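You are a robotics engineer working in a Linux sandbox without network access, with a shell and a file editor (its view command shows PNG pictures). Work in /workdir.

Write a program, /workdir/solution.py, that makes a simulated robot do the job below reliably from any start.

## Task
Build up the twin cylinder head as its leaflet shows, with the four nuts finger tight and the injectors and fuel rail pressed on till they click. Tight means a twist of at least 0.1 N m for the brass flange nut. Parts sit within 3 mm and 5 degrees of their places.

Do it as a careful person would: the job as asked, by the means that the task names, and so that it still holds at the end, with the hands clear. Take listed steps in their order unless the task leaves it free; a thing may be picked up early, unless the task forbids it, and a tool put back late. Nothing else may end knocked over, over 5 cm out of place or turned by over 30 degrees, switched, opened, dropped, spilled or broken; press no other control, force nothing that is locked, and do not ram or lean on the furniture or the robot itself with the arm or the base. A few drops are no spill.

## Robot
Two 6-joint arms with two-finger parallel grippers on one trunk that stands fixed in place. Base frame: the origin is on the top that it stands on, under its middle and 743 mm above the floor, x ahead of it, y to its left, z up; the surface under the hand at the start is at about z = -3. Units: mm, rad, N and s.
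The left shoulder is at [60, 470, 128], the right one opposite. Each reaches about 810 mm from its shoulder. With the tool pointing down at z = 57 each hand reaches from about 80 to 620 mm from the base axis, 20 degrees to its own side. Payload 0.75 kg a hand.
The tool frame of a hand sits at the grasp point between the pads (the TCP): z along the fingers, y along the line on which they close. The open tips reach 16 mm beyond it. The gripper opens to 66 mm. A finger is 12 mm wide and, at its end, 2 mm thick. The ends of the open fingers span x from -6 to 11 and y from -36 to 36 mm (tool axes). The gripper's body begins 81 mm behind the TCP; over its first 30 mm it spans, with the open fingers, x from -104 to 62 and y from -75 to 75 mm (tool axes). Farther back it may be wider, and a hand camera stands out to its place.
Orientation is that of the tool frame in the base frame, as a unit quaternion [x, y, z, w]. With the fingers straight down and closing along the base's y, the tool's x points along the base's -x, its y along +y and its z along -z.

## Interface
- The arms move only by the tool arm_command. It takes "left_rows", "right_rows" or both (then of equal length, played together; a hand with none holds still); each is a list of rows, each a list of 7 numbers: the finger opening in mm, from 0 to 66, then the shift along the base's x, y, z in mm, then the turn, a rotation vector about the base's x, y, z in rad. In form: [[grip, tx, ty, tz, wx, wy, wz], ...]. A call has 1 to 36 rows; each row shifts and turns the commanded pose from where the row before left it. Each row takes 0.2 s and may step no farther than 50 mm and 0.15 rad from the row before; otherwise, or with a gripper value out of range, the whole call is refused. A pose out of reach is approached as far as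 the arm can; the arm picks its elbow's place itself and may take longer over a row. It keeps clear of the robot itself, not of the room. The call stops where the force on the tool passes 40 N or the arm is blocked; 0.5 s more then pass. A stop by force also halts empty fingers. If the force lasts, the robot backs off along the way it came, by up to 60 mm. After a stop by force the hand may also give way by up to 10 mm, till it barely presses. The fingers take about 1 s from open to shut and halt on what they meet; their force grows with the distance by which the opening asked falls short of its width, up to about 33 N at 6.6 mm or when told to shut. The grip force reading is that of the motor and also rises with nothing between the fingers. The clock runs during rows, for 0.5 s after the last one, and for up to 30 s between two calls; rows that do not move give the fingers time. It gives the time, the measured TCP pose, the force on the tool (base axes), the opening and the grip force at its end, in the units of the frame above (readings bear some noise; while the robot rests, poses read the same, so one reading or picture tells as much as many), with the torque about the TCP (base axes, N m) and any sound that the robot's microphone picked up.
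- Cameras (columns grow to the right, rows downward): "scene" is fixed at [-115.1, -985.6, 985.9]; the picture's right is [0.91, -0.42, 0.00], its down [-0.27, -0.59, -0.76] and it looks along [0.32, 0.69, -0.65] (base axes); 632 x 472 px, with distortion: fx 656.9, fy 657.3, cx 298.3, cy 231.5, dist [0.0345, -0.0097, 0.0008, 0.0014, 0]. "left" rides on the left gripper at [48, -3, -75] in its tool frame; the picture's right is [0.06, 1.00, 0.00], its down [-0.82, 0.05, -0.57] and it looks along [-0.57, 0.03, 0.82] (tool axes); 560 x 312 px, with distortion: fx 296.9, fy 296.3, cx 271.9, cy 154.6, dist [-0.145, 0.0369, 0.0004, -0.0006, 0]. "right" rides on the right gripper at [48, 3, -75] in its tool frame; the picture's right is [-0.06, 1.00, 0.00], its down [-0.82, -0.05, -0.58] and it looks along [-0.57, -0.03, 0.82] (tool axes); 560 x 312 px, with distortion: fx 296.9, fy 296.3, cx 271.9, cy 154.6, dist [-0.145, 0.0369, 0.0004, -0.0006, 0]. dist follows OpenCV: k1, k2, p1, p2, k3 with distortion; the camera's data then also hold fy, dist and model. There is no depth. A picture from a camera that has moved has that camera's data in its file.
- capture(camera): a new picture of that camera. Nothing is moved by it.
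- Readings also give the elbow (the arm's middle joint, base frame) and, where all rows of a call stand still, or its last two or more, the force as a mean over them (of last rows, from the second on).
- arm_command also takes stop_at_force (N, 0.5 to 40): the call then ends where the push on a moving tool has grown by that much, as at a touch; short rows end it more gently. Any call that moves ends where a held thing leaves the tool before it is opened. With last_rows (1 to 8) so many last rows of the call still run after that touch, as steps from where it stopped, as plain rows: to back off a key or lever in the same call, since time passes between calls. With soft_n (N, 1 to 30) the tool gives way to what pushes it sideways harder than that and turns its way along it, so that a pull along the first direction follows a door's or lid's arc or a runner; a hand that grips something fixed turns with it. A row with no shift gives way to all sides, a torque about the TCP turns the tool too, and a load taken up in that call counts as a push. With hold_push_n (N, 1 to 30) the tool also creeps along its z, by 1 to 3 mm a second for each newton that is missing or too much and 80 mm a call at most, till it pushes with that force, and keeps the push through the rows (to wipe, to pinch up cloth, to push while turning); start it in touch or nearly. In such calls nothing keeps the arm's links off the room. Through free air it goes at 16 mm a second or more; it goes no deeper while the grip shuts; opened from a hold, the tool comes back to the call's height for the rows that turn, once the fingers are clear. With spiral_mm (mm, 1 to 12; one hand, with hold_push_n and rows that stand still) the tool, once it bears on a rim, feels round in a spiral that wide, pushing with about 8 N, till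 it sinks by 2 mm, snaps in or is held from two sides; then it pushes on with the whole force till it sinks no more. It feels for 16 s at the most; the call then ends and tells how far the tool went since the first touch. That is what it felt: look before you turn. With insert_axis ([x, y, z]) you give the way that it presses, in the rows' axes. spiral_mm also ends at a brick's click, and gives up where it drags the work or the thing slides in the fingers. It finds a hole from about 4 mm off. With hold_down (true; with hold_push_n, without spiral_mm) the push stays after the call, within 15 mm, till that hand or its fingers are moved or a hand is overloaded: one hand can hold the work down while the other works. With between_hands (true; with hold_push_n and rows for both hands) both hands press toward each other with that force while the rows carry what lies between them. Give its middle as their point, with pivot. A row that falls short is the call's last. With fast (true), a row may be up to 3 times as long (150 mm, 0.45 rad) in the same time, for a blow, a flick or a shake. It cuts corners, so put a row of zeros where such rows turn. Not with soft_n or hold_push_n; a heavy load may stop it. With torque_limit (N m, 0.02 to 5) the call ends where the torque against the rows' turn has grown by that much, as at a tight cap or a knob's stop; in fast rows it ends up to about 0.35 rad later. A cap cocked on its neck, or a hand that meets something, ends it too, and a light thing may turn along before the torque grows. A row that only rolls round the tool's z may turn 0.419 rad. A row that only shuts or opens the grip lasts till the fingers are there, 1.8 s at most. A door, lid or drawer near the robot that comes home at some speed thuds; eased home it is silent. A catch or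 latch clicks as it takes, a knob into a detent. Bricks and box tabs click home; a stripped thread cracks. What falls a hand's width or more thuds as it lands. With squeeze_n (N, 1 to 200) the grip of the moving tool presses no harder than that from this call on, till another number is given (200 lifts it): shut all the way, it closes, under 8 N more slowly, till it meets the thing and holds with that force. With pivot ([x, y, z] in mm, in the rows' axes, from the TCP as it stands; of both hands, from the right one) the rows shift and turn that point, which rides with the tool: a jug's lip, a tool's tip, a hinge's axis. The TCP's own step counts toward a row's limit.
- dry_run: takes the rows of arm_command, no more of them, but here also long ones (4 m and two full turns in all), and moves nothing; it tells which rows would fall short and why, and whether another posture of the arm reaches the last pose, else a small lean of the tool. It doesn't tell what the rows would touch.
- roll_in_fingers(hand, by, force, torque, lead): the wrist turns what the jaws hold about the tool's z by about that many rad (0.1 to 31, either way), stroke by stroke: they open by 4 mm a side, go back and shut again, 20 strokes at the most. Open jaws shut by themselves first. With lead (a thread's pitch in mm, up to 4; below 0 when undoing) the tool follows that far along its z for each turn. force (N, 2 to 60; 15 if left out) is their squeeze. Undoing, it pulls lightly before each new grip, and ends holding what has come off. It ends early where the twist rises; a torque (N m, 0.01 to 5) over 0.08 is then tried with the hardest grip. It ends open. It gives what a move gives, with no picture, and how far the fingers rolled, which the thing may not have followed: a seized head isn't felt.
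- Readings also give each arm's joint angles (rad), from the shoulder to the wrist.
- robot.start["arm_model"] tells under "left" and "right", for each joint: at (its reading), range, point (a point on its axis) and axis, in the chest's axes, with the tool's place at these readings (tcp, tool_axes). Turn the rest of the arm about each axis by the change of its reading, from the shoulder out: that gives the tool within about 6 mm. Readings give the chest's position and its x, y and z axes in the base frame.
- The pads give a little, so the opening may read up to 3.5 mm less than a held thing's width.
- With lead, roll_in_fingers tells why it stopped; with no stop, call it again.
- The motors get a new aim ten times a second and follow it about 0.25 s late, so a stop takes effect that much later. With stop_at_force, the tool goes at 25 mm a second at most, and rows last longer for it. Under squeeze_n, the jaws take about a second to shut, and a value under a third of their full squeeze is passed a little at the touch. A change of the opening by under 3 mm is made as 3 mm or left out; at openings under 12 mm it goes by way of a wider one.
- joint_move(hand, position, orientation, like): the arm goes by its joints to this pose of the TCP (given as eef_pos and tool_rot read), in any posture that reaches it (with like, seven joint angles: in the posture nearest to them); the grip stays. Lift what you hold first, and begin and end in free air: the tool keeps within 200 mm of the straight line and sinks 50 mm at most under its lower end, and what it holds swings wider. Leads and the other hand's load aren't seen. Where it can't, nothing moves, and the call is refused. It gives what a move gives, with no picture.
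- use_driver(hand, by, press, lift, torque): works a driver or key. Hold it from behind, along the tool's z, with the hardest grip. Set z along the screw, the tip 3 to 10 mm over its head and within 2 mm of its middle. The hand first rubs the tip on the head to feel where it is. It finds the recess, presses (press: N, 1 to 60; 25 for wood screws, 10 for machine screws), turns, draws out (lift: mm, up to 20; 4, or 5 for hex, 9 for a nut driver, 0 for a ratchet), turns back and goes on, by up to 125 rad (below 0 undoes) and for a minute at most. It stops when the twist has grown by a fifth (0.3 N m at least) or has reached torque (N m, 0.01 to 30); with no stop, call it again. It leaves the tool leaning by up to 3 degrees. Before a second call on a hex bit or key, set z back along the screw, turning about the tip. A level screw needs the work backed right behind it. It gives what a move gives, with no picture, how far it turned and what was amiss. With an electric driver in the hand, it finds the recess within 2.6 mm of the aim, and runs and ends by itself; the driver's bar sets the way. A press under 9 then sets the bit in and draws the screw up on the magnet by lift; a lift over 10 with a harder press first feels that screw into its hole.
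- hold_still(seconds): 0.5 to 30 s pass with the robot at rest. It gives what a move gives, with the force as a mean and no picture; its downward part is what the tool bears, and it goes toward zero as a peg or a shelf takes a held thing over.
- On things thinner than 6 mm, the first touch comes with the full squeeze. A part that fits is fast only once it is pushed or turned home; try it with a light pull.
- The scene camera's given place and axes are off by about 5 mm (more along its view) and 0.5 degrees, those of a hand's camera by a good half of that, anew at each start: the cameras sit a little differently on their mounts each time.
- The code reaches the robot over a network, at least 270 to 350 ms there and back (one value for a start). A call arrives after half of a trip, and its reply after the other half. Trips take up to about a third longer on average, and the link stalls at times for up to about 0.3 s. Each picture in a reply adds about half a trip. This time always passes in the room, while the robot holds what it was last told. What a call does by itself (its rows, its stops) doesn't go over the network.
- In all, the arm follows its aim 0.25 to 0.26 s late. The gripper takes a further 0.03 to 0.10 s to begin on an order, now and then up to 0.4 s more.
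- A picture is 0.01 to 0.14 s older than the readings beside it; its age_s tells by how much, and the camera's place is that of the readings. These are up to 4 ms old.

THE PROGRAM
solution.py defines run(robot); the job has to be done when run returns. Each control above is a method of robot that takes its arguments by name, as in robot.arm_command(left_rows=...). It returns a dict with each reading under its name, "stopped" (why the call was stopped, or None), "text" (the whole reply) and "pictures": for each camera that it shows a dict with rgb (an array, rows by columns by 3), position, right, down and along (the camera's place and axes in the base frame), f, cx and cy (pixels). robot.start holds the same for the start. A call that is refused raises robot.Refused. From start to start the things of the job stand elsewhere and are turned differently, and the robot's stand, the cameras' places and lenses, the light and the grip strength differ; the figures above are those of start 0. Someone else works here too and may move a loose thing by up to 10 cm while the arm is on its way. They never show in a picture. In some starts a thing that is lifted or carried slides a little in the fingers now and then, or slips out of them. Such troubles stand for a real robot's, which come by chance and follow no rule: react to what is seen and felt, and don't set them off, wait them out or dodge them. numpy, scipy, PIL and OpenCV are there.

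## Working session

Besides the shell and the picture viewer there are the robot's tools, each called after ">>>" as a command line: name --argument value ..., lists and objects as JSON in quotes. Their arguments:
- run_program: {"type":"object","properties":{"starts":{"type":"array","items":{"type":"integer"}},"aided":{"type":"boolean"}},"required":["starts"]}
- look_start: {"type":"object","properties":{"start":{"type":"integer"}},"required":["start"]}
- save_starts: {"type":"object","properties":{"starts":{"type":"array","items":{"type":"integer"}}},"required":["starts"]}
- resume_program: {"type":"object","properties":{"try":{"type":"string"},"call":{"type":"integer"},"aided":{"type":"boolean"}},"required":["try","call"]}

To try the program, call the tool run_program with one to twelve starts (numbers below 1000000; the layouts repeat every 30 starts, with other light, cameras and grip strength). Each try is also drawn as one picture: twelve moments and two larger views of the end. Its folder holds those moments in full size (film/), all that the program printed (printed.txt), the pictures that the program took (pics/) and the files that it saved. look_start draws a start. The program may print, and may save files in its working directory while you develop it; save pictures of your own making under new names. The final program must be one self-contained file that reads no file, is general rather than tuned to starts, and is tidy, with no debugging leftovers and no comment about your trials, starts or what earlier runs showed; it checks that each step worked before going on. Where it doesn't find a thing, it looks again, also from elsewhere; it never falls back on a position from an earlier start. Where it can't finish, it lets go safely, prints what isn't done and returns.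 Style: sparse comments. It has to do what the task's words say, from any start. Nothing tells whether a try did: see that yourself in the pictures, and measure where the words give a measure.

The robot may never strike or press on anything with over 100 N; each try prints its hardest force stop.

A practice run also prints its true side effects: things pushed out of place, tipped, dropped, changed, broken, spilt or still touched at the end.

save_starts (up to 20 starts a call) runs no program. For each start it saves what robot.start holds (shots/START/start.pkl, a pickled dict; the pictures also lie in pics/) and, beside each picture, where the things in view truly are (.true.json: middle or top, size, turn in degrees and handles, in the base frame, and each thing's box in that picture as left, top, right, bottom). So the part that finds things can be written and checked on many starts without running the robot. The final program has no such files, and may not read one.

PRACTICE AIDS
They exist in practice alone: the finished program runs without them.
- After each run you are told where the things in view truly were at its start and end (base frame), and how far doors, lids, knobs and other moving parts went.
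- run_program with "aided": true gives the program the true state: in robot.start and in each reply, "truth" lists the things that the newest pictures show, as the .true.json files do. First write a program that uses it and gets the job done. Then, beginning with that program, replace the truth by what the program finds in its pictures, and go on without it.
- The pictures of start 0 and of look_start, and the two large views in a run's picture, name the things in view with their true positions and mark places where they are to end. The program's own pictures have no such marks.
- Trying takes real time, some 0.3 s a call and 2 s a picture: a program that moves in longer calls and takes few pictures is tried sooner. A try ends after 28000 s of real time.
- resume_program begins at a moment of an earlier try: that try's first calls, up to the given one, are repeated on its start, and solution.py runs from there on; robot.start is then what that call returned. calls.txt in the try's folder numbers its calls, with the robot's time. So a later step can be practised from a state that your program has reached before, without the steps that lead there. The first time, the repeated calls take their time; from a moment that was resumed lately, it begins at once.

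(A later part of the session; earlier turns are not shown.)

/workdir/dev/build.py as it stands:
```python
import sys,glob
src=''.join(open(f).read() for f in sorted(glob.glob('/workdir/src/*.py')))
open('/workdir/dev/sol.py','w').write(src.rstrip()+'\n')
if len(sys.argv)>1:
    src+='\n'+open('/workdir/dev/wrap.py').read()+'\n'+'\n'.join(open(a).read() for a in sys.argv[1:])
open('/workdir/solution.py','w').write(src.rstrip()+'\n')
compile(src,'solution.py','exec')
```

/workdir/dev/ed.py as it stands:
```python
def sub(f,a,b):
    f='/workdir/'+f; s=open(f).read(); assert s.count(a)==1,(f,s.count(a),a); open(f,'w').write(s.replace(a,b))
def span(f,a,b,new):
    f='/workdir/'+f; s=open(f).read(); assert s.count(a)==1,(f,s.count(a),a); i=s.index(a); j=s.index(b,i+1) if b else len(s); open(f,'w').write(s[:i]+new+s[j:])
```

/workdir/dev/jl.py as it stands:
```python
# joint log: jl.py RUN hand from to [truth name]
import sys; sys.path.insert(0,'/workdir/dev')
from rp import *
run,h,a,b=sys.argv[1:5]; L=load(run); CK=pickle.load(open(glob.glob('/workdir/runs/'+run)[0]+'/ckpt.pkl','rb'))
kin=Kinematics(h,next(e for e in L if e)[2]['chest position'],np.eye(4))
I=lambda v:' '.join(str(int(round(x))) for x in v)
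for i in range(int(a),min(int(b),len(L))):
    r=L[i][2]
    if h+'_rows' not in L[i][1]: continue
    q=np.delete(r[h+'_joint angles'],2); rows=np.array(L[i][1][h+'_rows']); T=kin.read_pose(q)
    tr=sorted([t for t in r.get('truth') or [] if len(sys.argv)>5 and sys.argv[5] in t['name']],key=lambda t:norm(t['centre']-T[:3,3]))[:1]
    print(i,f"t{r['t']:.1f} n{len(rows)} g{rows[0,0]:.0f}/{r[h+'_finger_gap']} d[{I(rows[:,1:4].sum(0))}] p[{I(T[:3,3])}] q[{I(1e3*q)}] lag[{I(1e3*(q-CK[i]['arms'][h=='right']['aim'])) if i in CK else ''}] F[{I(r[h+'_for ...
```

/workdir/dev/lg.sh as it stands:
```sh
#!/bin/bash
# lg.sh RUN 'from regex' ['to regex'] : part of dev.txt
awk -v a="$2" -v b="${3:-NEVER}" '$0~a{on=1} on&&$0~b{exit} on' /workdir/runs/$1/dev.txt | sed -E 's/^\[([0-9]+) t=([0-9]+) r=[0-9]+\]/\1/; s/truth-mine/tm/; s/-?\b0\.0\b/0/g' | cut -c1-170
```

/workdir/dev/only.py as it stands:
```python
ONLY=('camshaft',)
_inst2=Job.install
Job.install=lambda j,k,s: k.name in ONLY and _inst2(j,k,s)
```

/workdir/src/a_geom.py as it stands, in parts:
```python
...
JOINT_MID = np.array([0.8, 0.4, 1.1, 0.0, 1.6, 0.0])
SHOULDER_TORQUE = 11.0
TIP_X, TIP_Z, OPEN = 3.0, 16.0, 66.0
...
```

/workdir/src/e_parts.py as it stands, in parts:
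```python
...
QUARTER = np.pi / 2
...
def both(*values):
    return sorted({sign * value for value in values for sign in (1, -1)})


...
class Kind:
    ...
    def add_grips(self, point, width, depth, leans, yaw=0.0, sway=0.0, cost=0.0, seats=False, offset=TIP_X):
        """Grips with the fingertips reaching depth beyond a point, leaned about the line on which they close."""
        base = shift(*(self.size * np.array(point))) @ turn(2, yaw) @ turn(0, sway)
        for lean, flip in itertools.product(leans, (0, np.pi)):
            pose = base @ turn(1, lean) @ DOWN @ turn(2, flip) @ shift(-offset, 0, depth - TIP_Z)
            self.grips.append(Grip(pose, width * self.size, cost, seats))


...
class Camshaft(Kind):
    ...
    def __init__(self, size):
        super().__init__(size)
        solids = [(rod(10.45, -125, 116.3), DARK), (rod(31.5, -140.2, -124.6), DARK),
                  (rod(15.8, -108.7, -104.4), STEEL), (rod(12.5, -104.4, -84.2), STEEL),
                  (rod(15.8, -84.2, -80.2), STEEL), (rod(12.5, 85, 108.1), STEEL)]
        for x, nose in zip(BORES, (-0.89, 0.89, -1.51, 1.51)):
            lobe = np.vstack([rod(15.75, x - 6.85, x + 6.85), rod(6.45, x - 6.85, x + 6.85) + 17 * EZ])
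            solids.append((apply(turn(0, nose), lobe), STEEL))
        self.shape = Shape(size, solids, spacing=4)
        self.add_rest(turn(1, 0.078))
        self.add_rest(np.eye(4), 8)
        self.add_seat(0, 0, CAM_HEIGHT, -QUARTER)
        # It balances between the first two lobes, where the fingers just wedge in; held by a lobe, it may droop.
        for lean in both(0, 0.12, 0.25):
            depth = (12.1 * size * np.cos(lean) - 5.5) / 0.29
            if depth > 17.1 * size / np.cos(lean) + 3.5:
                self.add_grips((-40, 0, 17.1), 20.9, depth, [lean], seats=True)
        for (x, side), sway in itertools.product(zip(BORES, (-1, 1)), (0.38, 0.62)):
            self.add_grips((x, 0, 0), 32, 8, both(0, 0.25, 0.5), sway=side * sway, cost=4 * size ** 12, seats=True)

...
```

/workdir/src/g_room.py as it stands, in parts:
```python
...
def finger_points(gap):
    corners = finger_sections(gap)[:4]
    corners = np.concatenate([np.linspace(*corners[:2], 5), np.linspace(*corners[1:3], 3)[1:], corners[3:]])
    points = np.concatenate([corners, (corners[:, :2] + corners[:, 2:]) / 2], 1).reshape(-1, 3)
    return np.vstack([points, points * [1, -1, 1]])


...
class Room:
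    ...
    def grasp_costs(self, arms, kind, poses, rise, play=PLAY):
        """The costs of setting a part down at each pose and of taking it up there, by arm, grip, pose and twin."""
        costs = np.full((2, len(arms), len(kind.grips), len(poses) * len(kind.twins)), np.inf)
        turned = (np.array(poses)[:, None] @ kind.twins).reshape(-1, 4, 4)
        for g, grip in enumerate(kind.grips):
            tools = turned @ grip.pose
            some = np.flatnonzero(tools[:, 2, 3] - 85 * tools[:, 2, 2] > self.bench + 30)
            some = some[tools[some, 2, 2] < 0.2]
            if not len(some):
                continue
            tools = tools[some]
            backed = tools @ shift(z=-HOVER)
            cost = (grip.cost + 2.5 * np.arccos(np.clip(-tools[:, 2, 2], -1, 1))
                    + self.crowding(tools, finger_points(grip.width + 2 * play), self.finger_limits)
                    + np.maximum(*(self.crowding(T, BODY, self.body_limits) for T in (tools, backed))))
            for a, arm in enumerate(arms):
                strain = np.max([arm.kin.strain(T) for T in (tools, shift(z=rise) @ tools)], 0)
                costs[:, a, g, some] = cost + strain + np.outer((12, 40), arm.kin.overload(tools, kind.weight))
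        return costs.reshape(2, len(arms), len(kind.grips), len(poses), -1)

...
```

```bash
cd /workdir && cat > /tmp/a.py <<'E'
import sys; sys.path.insert(0,'/workdir/dev')
from ed import *
span('src/e_parts.py','''        # It balances between the first two lobes''','''        for (x, side), sway in''','''        # Pinched lengthwise across its first two lobes it hangs in balance; held round one lobe, it may droop.
        self.add_grips((-40, 0, 0), 51.6, 0.3 - 10.45 * size, both(0, 0.15, 0.3, 0.45, 0.6, 0.75), QUARTER, seats=True)
''')
sub('src/e_parts.py','cost=4 * size ** 12','cost=10 * size ** 8')
sub('src/g_room.py','finger_points(grip.width + 2 * play)','finger_points(min(grip.width + 2 * play, OPEN))')
E
python3 /tmp/a.py; python3 dev/build.py dev/full.py dev/only.py; cd dev;  python3 tplan.py 'range(30)' cam | sed 's/T11.0\/11.0//g; s/ cam//; s/ [01]s//' | paste - - -; cd ..; python3 dev/jl.py 028_start37 left 135 140 camsh; python3 dev/jl.py 028_start65 left 105 110 camsh
```

```text
0 L5(g0 )	1 L0(g10 )	2 L0(g10 )
3 L5(g5 )	4 L7(g5 )	5 L5(g15 T11.0/11.2)
6 L8(g1 T11.0/11.4)	7 L1(g13 )	8 L8(g10  to 156,60)R0(g10 )
9 L8(g10  to 156,60)R0(g10 )	10 L8(g11  to 150,61)R0(g11 )	11 L8(g11  to 125,12)R0(g11 )
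12 L1(g8 )	13 L15(g12  to 161,150)R6(g0 )	14 R6(g7 )
15 L12(g8  to 181,60)R1(g9 )	16 L0(g11 )	17 L1(g9 )
18 L1(g8 )	19 L0(g11 )	20 L2(g5 )
21 L0(g10 )	22 L12(g6 T11.0/11.8)	23 L2(g10 )
24 L0(g11 )	25 L0(g10 )	26 L3(g15 )
27 L8(g10  to 175,62)R0(g10 )	28 L10(g11  to 131,11)R0(g11 )	29 L10(g4  to 170,-16)R0(g10 )
135 t282.8 n1 g51/50.8 d[0 0 0] p[477 236 50] q[803 688 1349 -763 1468 -641] lag[4 0 0 -18 0 0] F[2 -3 14]  tr[482 290 17] 9 82
136 t284.7 n5 g51/50.8 d[-5 -16 29] p[474 229 62] q[822 688 1318 -775 1517 -623] lag[-2 20 9 -4 -4 5] F[2 5 -3]  tr[482 290 17] 9 82
137 t286.6 n5 g66/65.7 d[-12 -19 5] p[473 221 77] q[836 709 1236 -773 1604 -656] lag[-4 -17 7 -3 -3 0] F[7 12 2]  tr[482 290 17] 9 82
138 t288.6 n36 g64/65.7 d[-15 44 -3] p[469 227 89] q[836 660 1283 -780 1595 -572] lag[0 -10 -1 -2 1 0] F[-3 5 0] in row 4  tr[482 290 17] 9 82
139 t289.8 n1 g64/65.7 d[1 0 5] p[470 227 89] q[836 663 1279 -785 1595 -565] lag[0 3 -4 -5 0 7] F[-3 4 0]  tr[482 290 17] 9 82
105 t212.9 n1 g0/22.1 d[0 0 0] p[488 148 33] q[569 557 1464 272 855 -1367] lag[-1 -19 -5 0 1 -2] F[2 0 2]  tr[493 173 21] 9 83
107 t215.6 n6 g0/22.1 d[8 -5 75] p[486 148 43] q[572 553 1426 258 927 -1344] lag[2 31 7 2 -3 -2] F[6 -4 -14]  tr[491 174 32] 7 83
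108 t217.5 n5 g0/22.1 d[1 1 17] p[486 149 43] q[571 553 1426 250 927 -1335] lag[0 -17 -5 1 -1 0] F[0 0 -7] in row 5  tr[491 175 31] 7 83
109 t218.6 n1 g0/22.1 d[2 -2 11] p[485 150 41] q[571 555 1428 246 930 -1335] lag[0 2 2 -4 3 0] F[3 -2 -8]  tr[490 177 30] 7 83
```

```bash
cd /workdir && sed -i 's/SHOULDER_TORQUE = 11.0/SHOULDER_TORQUE = 10.7/' src/a_geom.py && sed -i 's/np.outer((12, 40)/np.outer((8, 40)/' src/g_room.py && python3 dev/build.py dev/full.py dev/only.py
```

```text
(no output)
```

>>> run_program --starts '[61,67,52,65]' --aided true

```text
start 61: the program ran to its end; ended at 302 s after 170 calls; force stops 0; side effects: none; picture: runs/029_start61/film.png
truly, at the start (base frame, mm): shimmed tappet middle [528.0, 321.0, 3.0], turned -158.0 degrees; shimmed tappet middle [200.0, 104.0, 3.0], turned -23.0 degrees; shimmed tappet middle [414.0, 484.0, 3.0], turned -172.0 degrees; shimmed tappet middle [473.0, 175.0, 3.0], turned -23.0 degrees; camshaft middle [396.0, 269.0, 28.0], turned 173.0 degrees; cam bearing cap middle [455.0, 112.0, 0.0], turned -152.0 degrees; cam bearing cap middle [262.0, -255.0, 0.0], turned -16.0 degrees; brass flange nut middle [313.0, -209.0, -3.0], turned 27.0 degrees; brass flange nut middle [358.0, -230.0, -3.0], turned -28.0 degrees; brass flange nut middle [246.0, -184.0, -3.0], turned -65.0 degrees; brass flange nut middle [109.0, 42.0, -3.0], turned 35.0 degrees; port injector middle [359.0, -167.0, 0.0], turned -104.0 degrees; port injector middle [484.0, -10.0, 0.0], turned 106.0 degrees; fuel rail middle [265.0, -348.0, 1.0], turned -12.0 degrees; cylinder head leaflet middle [647.0, 12.0, 133.0], turned -97.0 degrees
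truly, at the end (base frame, mm): shimmed tappet middle [528.0, 321.0, 3.0], turned -158.0 degrees; shimmed tappet middle [200.0, 104.0, 3.0], turned -23.0 degrees; shimmed tappet middle [414.0, 484.0, 3.0], turned -172.0 degrees; shimmed tappet middle [473.0, 175.0, 3.0], turned -23.0 degrees; camshaft middle [331.0, 68.0, 91.0], turned -97.0 degrees; cam bearing cap middle [455.0, 112.0, 0.0], turned -152.0 degrees; cam bearing cap middle [262.0, -255.0, 0.0], turned -16.0 degrees; brass flange nut middle [313.0, -209.0, -3.0], turned 27.0 degrees; brass flange nut middle [358.0, -230.0, -3.0], turned -28.0 degrees; brass flange nut middle [246.0, -184.0, -3.0], turned -65.0 degrees; brass flange nut middle [109.0, 42.0, -3.0], turned 35.0 degrees; port injector middle [359.0, -167.0, 0.0], turned -104.0 degrees; port injector middle [484.0, -10.0, 0.0], turned 106.0 degrees; fuel rail middle [265.0, -348.0, 1.0], turned -12.0 degrees; long lead boot middle [323.0, 534.0, 1.0], turned -7.0 degrees; long lead boot middle [366.0, 537.0, 1.0], turned -7.0 degrees
The cylinder head is built up.

start 67: the program ran to its end; ended at 254 s after 137 calls; force stops 0; side effects: none; picture: runs/029_start67/film.png
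truly, at the start (base frame, mm): shimmed tappet middle [160.0, 180.0, 6.0], turned -149.0 degrees; shimmed tappet middle [594.0, 338.0, 6.0], turned -62.0 degrees; shimmed tappet middle [519.0, 43.0, 6.0], turned 35.0 degrees; shimmed tappet middle [143.0, 296.0, 6.0], turned -88.0 degrees; camshaft middle [480.0, 295.0, 17.0], turned 83.0 degrees; cam bearing cap middle [487.0, -76.0, 2.0], turned 36.0 degrees; cam bearing cap middle [521.0, -163.0, 2.0], turned 8.0 degrees; brass flange nut middle [147.0, -18.0, -1.0], turned 34.0 degrees; brass flange nut middle [518.0, 129.0, -1.0], turned 165.0 degrees; brass flange nut middle [268.0, -259.0, -1.0], turned 100.0 degrees; port injector middle [132.0, -148.0, 2.0], turned -85.0 degrees; port injector middle [558.0, -257.0, 2.0], turned -50.0 degrees; fuel rail middle [210.0, -63.0, 4.0], turned -96.0 degrees; cylinder head leaflet middle [661.0, 73.0, 127.0], turned -88.0 degrees
truly, at the end (base frame, mm): shimmed tappet middle [160.0, 180.0, 6.0], turned -149.0 degrees; shimmed tappet middle [594.0, 338.0, 6.0], turned -62.0 degrees; shimmed tappet middle [519.0, 43.0, 6.0], turned 35.0 degrees; shimmed tappet middle [143.0, 296.0, 6.0], turned -88.0 degrees; camshaft middle [343.0, 81.0, 108.0], turned -88.0 degrees; cam bearing cap middle [487.0, -76.0, 2.0], turned 36.0 degrees; cam bearing cap middle [521.0, -163.0, 2.0], turned 8.0 degrees; brass flange nut middle [205.0, 50.0, -1.0], turned 75.0 degrees; brass flange nut middle [147.0, -18.0, -1.0], turned 34.0 degrees; brass flange nut middle [518.0, 129.0, -1.0], turned 165.0 degrees; brass flange nut middle [268.0, -259.0, -1.0], turned 100.0 degrees; port injector middle [132.0, -148.0, 2.0], turned -85.0 degrees; port injector middle [558.0,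 -257.0, 2.0], turned -50.0 degrees; fuel rail middle [210.0, -63.0, 4.0], turned -96.0 degrees; long lead boot middle [298.0, 545.0, 2.0], turned 2.0 degrees; long lead boot middle [256.0, 535.0, 2.0], turned 2.0 degrees
The cylinder head is built up.

start 52: the program ran to its end; ended at 319 s after 170 calls; force stops 0; side effects: none; picture: runs/029_start52/film.png
truly, at the start (base frame, mm): shimmed tappet middle [511.0, 390.0, 10.0], turned 128.0 degrees; shimmed tappet middle [227.0, 217.0, 10.0], turned 94.0 degrees; shimmed tappet middle [414.0, 358.0, 10.0], turned -179.0 degrees; shimmed tappet middle [170.0, 263.0, 10.0], turned -65.0 degrees; camshaft middle [427.0, 184.0, 22.0], turned 121.0 degrees; cam bearing cap middle [608.0, -293.0, 7.0], turned 111.0 degrees; cam bearing cap middle [199.0, -98.0, 7.0], turned -78.0 degrees; brass flange nut middle [224.0, 52.0, 4.0], turned 121.0 degrees; brass flange nut middle [85.0, -253.0, 4.0], turned -11.0 degrees; brass flange nut middle [396.0, -448.0, 4.0], turned -131.0 degrees; brass flange nut middle [356.0, -454.0, 4.0], turned -19.0 degrees; port injector middle [494.0, -179.0, 7.0], turned -157.0 degrees; port injector middle [313.0, -367.0, 7.0], turned 174.0 degrees; fuel rail middle [341.0, -272.0, 8.0], turned -20.0 degrees; cylinder head leaflet middle [691.0, 12.0, 123.0], turned -94.0 degrees
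truly, at the end (base frame, mm): shimmed tappet middle [227.0, 217.0, 10.0], turned 94.0 degrees; shimmed tappet middle [414.0, 358.0, 10.0], turned -179.0 degrees; shimmed tappet middle [170.0, 263.0, 10.0], turned -65.0 degrees; camshaft middle [369.0, -15.0, 109.0], turned -91.0 degrees; cam bearing cap middle [608.0, -293.0, 7.0], turned 111.0 degrees; cam bearing cap middle [199.0, -98.0, 7.0], turned -78.0 degrees; brass flange nut middle [224.0, 52.0, 4.0], turned 121.0 degrees; brass flange nut middle [85.0, -253.0, 4.0], turned -11.0 degrees; brass flange nut middle [396.0, -448.0, 4.0], turned -131.0 degrees; brass flange nut middle [356.0, -454.0, 4.0], turned -19.0 degrees; port injector middle [494.0, -179.0, 7.0], turned -157.0 degrees; port injector middle [313.0, -367.0, 7.0], turned 174.0 degrees; fuel rail middle [341.0, -272.0, 8.0], turned -20.0 degrees; long lead boot middle [313.0, 446.0, 7.0], turned -1.0 degrees; long lead boot middle [355.0, 453.0, 7.0], turned -1.0 degrees; long lead boot middle [271.0, 455.0, 7.0], turned -1.0 degrees
The cylinder head is built up.

start 65: the program ran to its end; ended at 330 s after 173 calls; force stops 0; side effects: none; picture: runs/029_start65/film.png
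truly, at the start (base frame, mm): shimmed tappet middle [340.0, 358.0, 11.0], turned -15.0 degrees; shimmed tappet middle [597.0, 391.0, 11.0], turned 122.0 degrees; shimmed tappet middle [141.0, 110.0, 11.0], turned 55.0 degrees; shimmed tappet middle [657.0, 244.0, 11.0], turned 87.0 degrees; camshaft middle [491.0, 173.0, 21.0], turned 83.0 degrees; cam bearing cap middle [495.0, -21.0, 7.0], turned -62.0 degrees; cam bearing cap middle [383.0, -175.0, 7.0], turned 88.0 degrees; brass flange nut middle [112.0, -18.0, 4.0], turned -117.0 degrees; brass flange nut middle [241.0, -301.0, 4.0], turned -112.0 degrees; brass flange nut middle [430.0, -298.0, 4.0], turned 105.0 degrees; brass flange nut middle [520.0, -237.0, 4.0], turned -49.0 degrees; port injector middle [475.0, -127.0, 7.0], turned 69.0 degrees; port injector middle [318.0, -143.0, 7.0], turned -4.0 degrees; fuel rail middle [106.0, -201.0, 8.0], turned 75.0 degrees; cylinder head leaflet middle [656.0, -22.0, 127.0], turned -90.0 degrees
truly, at the end (base frame, mm): shimmed tappet middle [340.0, 358.0, 11.0], turned -15.0 degrees; shimmed tappet middle [597.0, 391.0, 11.0], turned 122.0 degrees; shimmed tappet middle [141.0, 110.0, 11.0], turned 55.0 degrees; shimmed tappet middle [657.0, 244.0, 11.0], turned 87.0 degrees; camshaft middle [336.0, 59.0, 112.0], turned -91.0 degrees; cam bearing cap middle [495.0, -21.0, 7.0], turned -62.0 degrees; cam bearing cap middle [383.0, -175.0, 7.0], turned 88.0 degrees; brass flange nut middle [112.0, -18.0, 4.0], turned -117.0 degrees; brass flange nut middle [241.0, -301.0, 4.0], turned -112.0 degrees; brass flange nut middle [430.0, -298.0, 4.0], turned 105.0 degrees; brass flange nut middle [520.0, -237.0, 4.0], turned -49.0 degrees; port injector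 middle [475.0, -127.0, 7.0], turned 69.0 degrees; port injector middle [318.0, -143.0, 7.0], turned -4.0 degrees; fuel rail middle [106.0, -201.0, 8.0], turned 75.0 degrees; long lead boot middle [316.0, 525.0, 7.0], turned -1.0 degrees; long lead boot middle [274.0, 518.0, 7.0], turned -1.0 degrees
The cylinder head is built up.
```

```bash
cd /workdir && for s in 61 67 52 65; do echo; dev/lg.sh 029_start$s install | grep -v '==\|DONE\|end cpu' | sed -E 's/ tm \[[^]]*\]//' | head -24; done
```

```text
80 plan left cost 0 grip 10 from [392.4 266.9 27.4] SEAT
83  spot 0.52 [-0.6 -0.6 0.9] z 8.0 tilt 0 yaw 173.0
85  spot 0.59 [-0.2 0 0.2] z 8.3 tilt 0 yaw 173.0
91  grasp 0.55 gap 0.1 [0.3 0.2 -0.1][0.1 0 0.1] at [22.8 240.6 -39.4] tilt 0 yaw 173.0
93  feel 0.56 gap 0.1 [0.3 0.2 -0.1][0.1 0 0.1] at [22.5 240.6 -7.3] tilt 0 yaw 173.0
95  feel 0.44 gap 0.1 [0.3 0.2 -0.1][0.1 0 0.1] at [1.4 -1.8 73.5] tilt 1 yaw -97.0
102  feel 0.39 gap 0.1 [0.3 0.2 -0.1][0.1 0 0.1] at [1.1 -0.6 31.8] tilt 1 yaw -97.0
102  sink True [0.7 0.2 30.7] 
107  misfit 0.49 [0.1 0.2 -1.2] [-0.1 -6.7 0.1] tilt 8 yaw -97.0
107 SETBACK in inspect : it doesn't sit right
111 plan left cost 0 grip 11 from [332.7 59.1 91.5] SEAT
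113  spot 0.46 [-0.3 0.2 0] z 70.9 tilt 8 yaw -97.0
115  spot 0.47 [-0.3 0 0.1] z 70.8 tilt 8 yaw -97.0
122  grasp 0.46 gap 0.1 [-2.1 0.1 1.4][0.1 3.2 0.1] at [-0.3 -0.2 27.4] tilt 8 yaw -97.0
124  feel 0.50 gap 0.1 [-2.1 0.1 1.4][0.1 3.2 0.1] at [-0.3 0.9 58.5] tilt 8 yaw -97.0
126  feel 0.51 gap 0.1 [-2.1 0.1 1.4][0.1 3.2 0.1] at [1.5 -1.7 73.1] tilt 3 yaw -97.0
135  feel 0.45 gap 0.1 [-2.1 0.1 1.4][0.1 3.2 0.1] at [-1.0 1.0 30.6] tilt 3 yaw -97.0
135  sink True [-1.1 0.9 30.5] 
140  misfit 0.47 [-0.4 1.3 -0.8] [-0.3 7.8 0.1] tilt 8 yaw -97.0
140 SETBACK in inspect : it doesn't sit right
144 plan left cost 0 grip 10 from [332.4 60.2 91.8] SEAT
146  spot 0.52 [0.6 -0.5 -0.3] z 71.4 tilt 8 yaw -97.0
148  spot 0.55 [0.1 0.1 0] z 71.3 tilt 8 yaw -97.0
155  grasp 0.48 gap 0.1 [1.1 0.2 0.6][0.1 -2.2 0.1] at [0.4 0.9 27.9] tilt 7 yaw -97.0

80 plan left cost 2 grip 13 from [478.5 301.7 17.0] SEAT
83  spot 0.47 [0.7 1.0 -1.1] z -0.3 tilt 9 yaw 83.0
85  spot 0.54 [0.1 -0.1 0.1] z -0.2 tilt 9 yaw 83.0
91  grasp 0.57 gap 0.4 [-0.6 0 0.5][-0.2 1.2 -0.2] at [139.5 234.3 -58.7] tilt 10 yaw 83.0
93  feel 0.56 gap 0.4 [-0.6 0 0.5][-0.2 1.2 -0.2] at [140.2 233.7 -29.5] tilt 10 yaw 83.0
96  feel 0.58 gap 0.4 [-0.6 0 0.5][-0.2 1.2 -0.2] at [0.6 -0.5 67.9] tilt 1 yaw -88.0
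101  feel 0.51 gap 0.4 [-0.6 0 0.5][-0.2 1.2 -0.2] at [0.8 -1.3 30.0] tilt 1 yaw -88.0
101  sink True [0.9 -1.4 30.1] 
106  misfit 0.44 [0 -1.1 -1.1] [-0.3 -5.7 0.3] tilt 6 yaw -88.0
106 SETBACK in inspect : it doesn't sit right
110 plan left cost 0 grip 11 from [342.1 69.8 107.8] SEAT
112  spot 0.47 [-0.1 0.2 -0.2] z 81.1 tilt 6 yaw -88.0
114  spot 0.48 [-0.2 -0.2 -0.2] z 80.6 tilt 6 yaw -88.0
121  grasp 0.51 gap 0.4 [0.1 -0.2 0.9][-0.1 0 0.1] at [0.1 -0.6 27.6] tilt 6 yaw -88.0
123  feel 0.49 gap 0.4 [0.1 -0.2 0.9][-0.1 0 0.1] at [1.0 0.3 53.1] tilt 6 yaw -88.0
125  feel 0.45 gap 0.4 [0.1 -0.2 0.9][-0.1 0 0.1] at [0.7 0.5 66.1] tilt 1 yaw -88.0
131  feel 0.44 gap 0.4 [0.1 -0.2 0.9][-0.1 0 0.1] at [0.4 0.1 30.2] tilt 1 yaw -88.0
131  sink True [-0.3 0.5 30.1] 
136  misfit 0.49 [-0.1 0.7 -1.4] [-0.4 1.8 0.2] tilt 2 yaw -88.0

82 plan left cost 16 grip 8 from [424.8 189.6 19.8] SEAT
85  spot 0.52 [-1.3 -0.4 2.3] z 0.1 tilt 10 yaw 121.0
85 plan left cost 10 grip 6 from [423.5 189.3 22.0] SEAT
87  spot 0.57 [0 0 -0.2] z -0.4 tilt 10 yaw 121.0
89  spot 0.52 [0 0 -0.1] z -0.6 tilt 10 yaw 121.0
97  grasp 0.53 gap 0.3 [1.6 0.3 0.5][0.1 -1.1 0.1] at [41.2 229.1 -56.7] tilt 9 yaw 121.0
98   ! {'stopped': 'stopped in row 6 (left hand): the held thing left the tool'}
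98 SETBACK in pick : it slipped out of the fingers
103 plan left cost 10 grip 6 from [423.5 189.3 22.0] SEAT
105  spot 0.57 [3.6 2.6 -0.3] z 0.2 tilt 6 yaw 121.0
105 plan left cost 12 grip 9 from [427.1 191.9 21.7] SEAT
107  spot 0.52 [0.9 0.2 -0.3] z -0.3 tilt 6 yaw 121.0
109  spot 0.55 [0.1 0.3 0.1] z -0.3 tilt 6 yaw 121.0
118  grasp 0.52 gap 0.3 [0.9 0 0.5][0 -2.0 0.4] at [45.3 232.2 -57.4] tilt 8 yaw 121.0
120  feel 0.52 gap 0.3 [0.9 0 0.5][0 -2.0 0.4] at [45.2 233.1 -29.9] tilt 8 yaw 121.0
123  feel 0.51 gap 0.3 [0.9 0 0.5][0 -2.0 0.4] at [-0.9 -0.6 68.6] tilt 1 yaw -91.0
130   ! {'stopped': 'stopped in row 3 (left hand): the arm was blocked'}
133  feel 0.46 gap 0.3 [0.9 0 0.5][0 -2.0 0.4] at [0 -0.6 29.9] tilt 2 yaw -92.0
133  sink True [0.1 -1.0 29.5] 
138  misfit 0.47 [-0.4 -0.5 -0.8] [-0.3 -5.6 0] tilt 4 yaw -91.0
138 SETBACK in inspect : it doesn't sit right
142 plan left cost 25 grip 1 from [366.7 -23.7 108.9] SEAT
144  spot 0.47 [0.1 -0.1 -0.8] z 77.9 tilt 4 yaw -91.0
146  spot 0.55 [-0.2 0 -0.3] z 77.4 tilt 4 yaw -91.0

80 plan left cost 12 grip 14 from [489.5 185.6 20.8] SEAT
83  spot 0.51 [-0.1 -0.4 1.5] z 0.4 tilt 13 yaw 83.0
85  spot 0.50 [0.2 0 -0.3] z -0.2 tilt 13 yaw 83.0
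94  grasp 0.47 gap 0.4 [-2.1 0.2 2.3][0.2 0.3 0.5] at [145.6 147.7 -58.3] tilt 13 yaw 83.0
97  feel 0.43 gap 0.4 [-3.6 0.2 5.2][0.2 -1.2 0.5] at [144.4 147.8 -34.6] tilt 9 yaw 83.0
98   ! {'stopped': 'stopped in row 24 (left hand): the held thing left the tool', 'heard': 'thud'}
98 SETBACK in travel : it slipped out of the fingers
109  found 0.39@439,229/1 0.26@431,226/1 0.19@444,242/1 0.16@847,299/1 0.16@495,167/1 0.15@697,130/1
109 seek camshaft [425.5 126.4 234.3] missing 0 [439.4 228.7 23.7] up 1.0
109 plan left cost 0 grip 11 from [439.4 228.7 23.7] SEAT
111  spot 0.45 [-1.1 -0.2 1.8] z 0.7 tilt 166 yaw 136.0
113  spot 0.46 [-0.2 0.1 0.4] z 0.1 tilt 166 yaw 136.0
119  grasp 0.42 gap 0.4 [2.7 -0.2 0.8][-0.5 1.5 0.5] at [85.8 183.3 -54.8] tilt 171 yaw 136.0
121  feel 0.44 gap 0.4 [2.7 -0.2 0.8][-0.5 1.5 0.5] at [85.8 182.4 -26.3] tilt 171 yaw 136.0
124  feel 0.37 gap 0.4 [2.7 -0.2 0.8][-0.5 1.5 0.5] at [-0.1 -0.8 68.8] tilt 173 yaw -91.0
132  feel 0.31 gap 0.4 [2.7 -0.2 0.8][-0.5 1.5 0.5] at [0.6 -1.3 30.7] tilt 173 yaw -91.0
132  sink True [-0.2 -1.3 29.9] 
137  misfit 0.41 [0.1 -0.8 -1.1] [-0.1 -5.8 0.3] tilt 174 yaw -91.0
137 SETBACK in inspect : it doesn't sit right
141 plan left cost 0 grip 11 from [335.2 52.8 113.3] SEAT
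143  spot 0.41 [-0.3 -0.2 0] z 81.6 tilt 174 yaw -91.0
145  spot 0.39 [0.1 0.1 -0.2] z 81.2 tilt 174 yaw -91.0
153  grasp 0.39 gap 0.4 [1.6 0 0.8][-0.3 -4.0 0.1] at [0.2 -0.6 27.6] tilt 173 yaw -91.0
155  feel 0.33 gap 0.4 [1.6 0 0.8][-0.3 -4.0 0.1] at [1.1 0.9 54.2] tilt 174 yaw -91.0
```

```bash
cd /workdir && wc -l src/*.py
```

```text
  207 src/a_geom.py
  339 src/b_pic.py
  165 src/c_arm.py
  191 src/d_shape.py
  194 src/e_parts.py
  157 src/f_find.py
  164 src/g_room.py
  527 src/h_job.py
 1944 total
```

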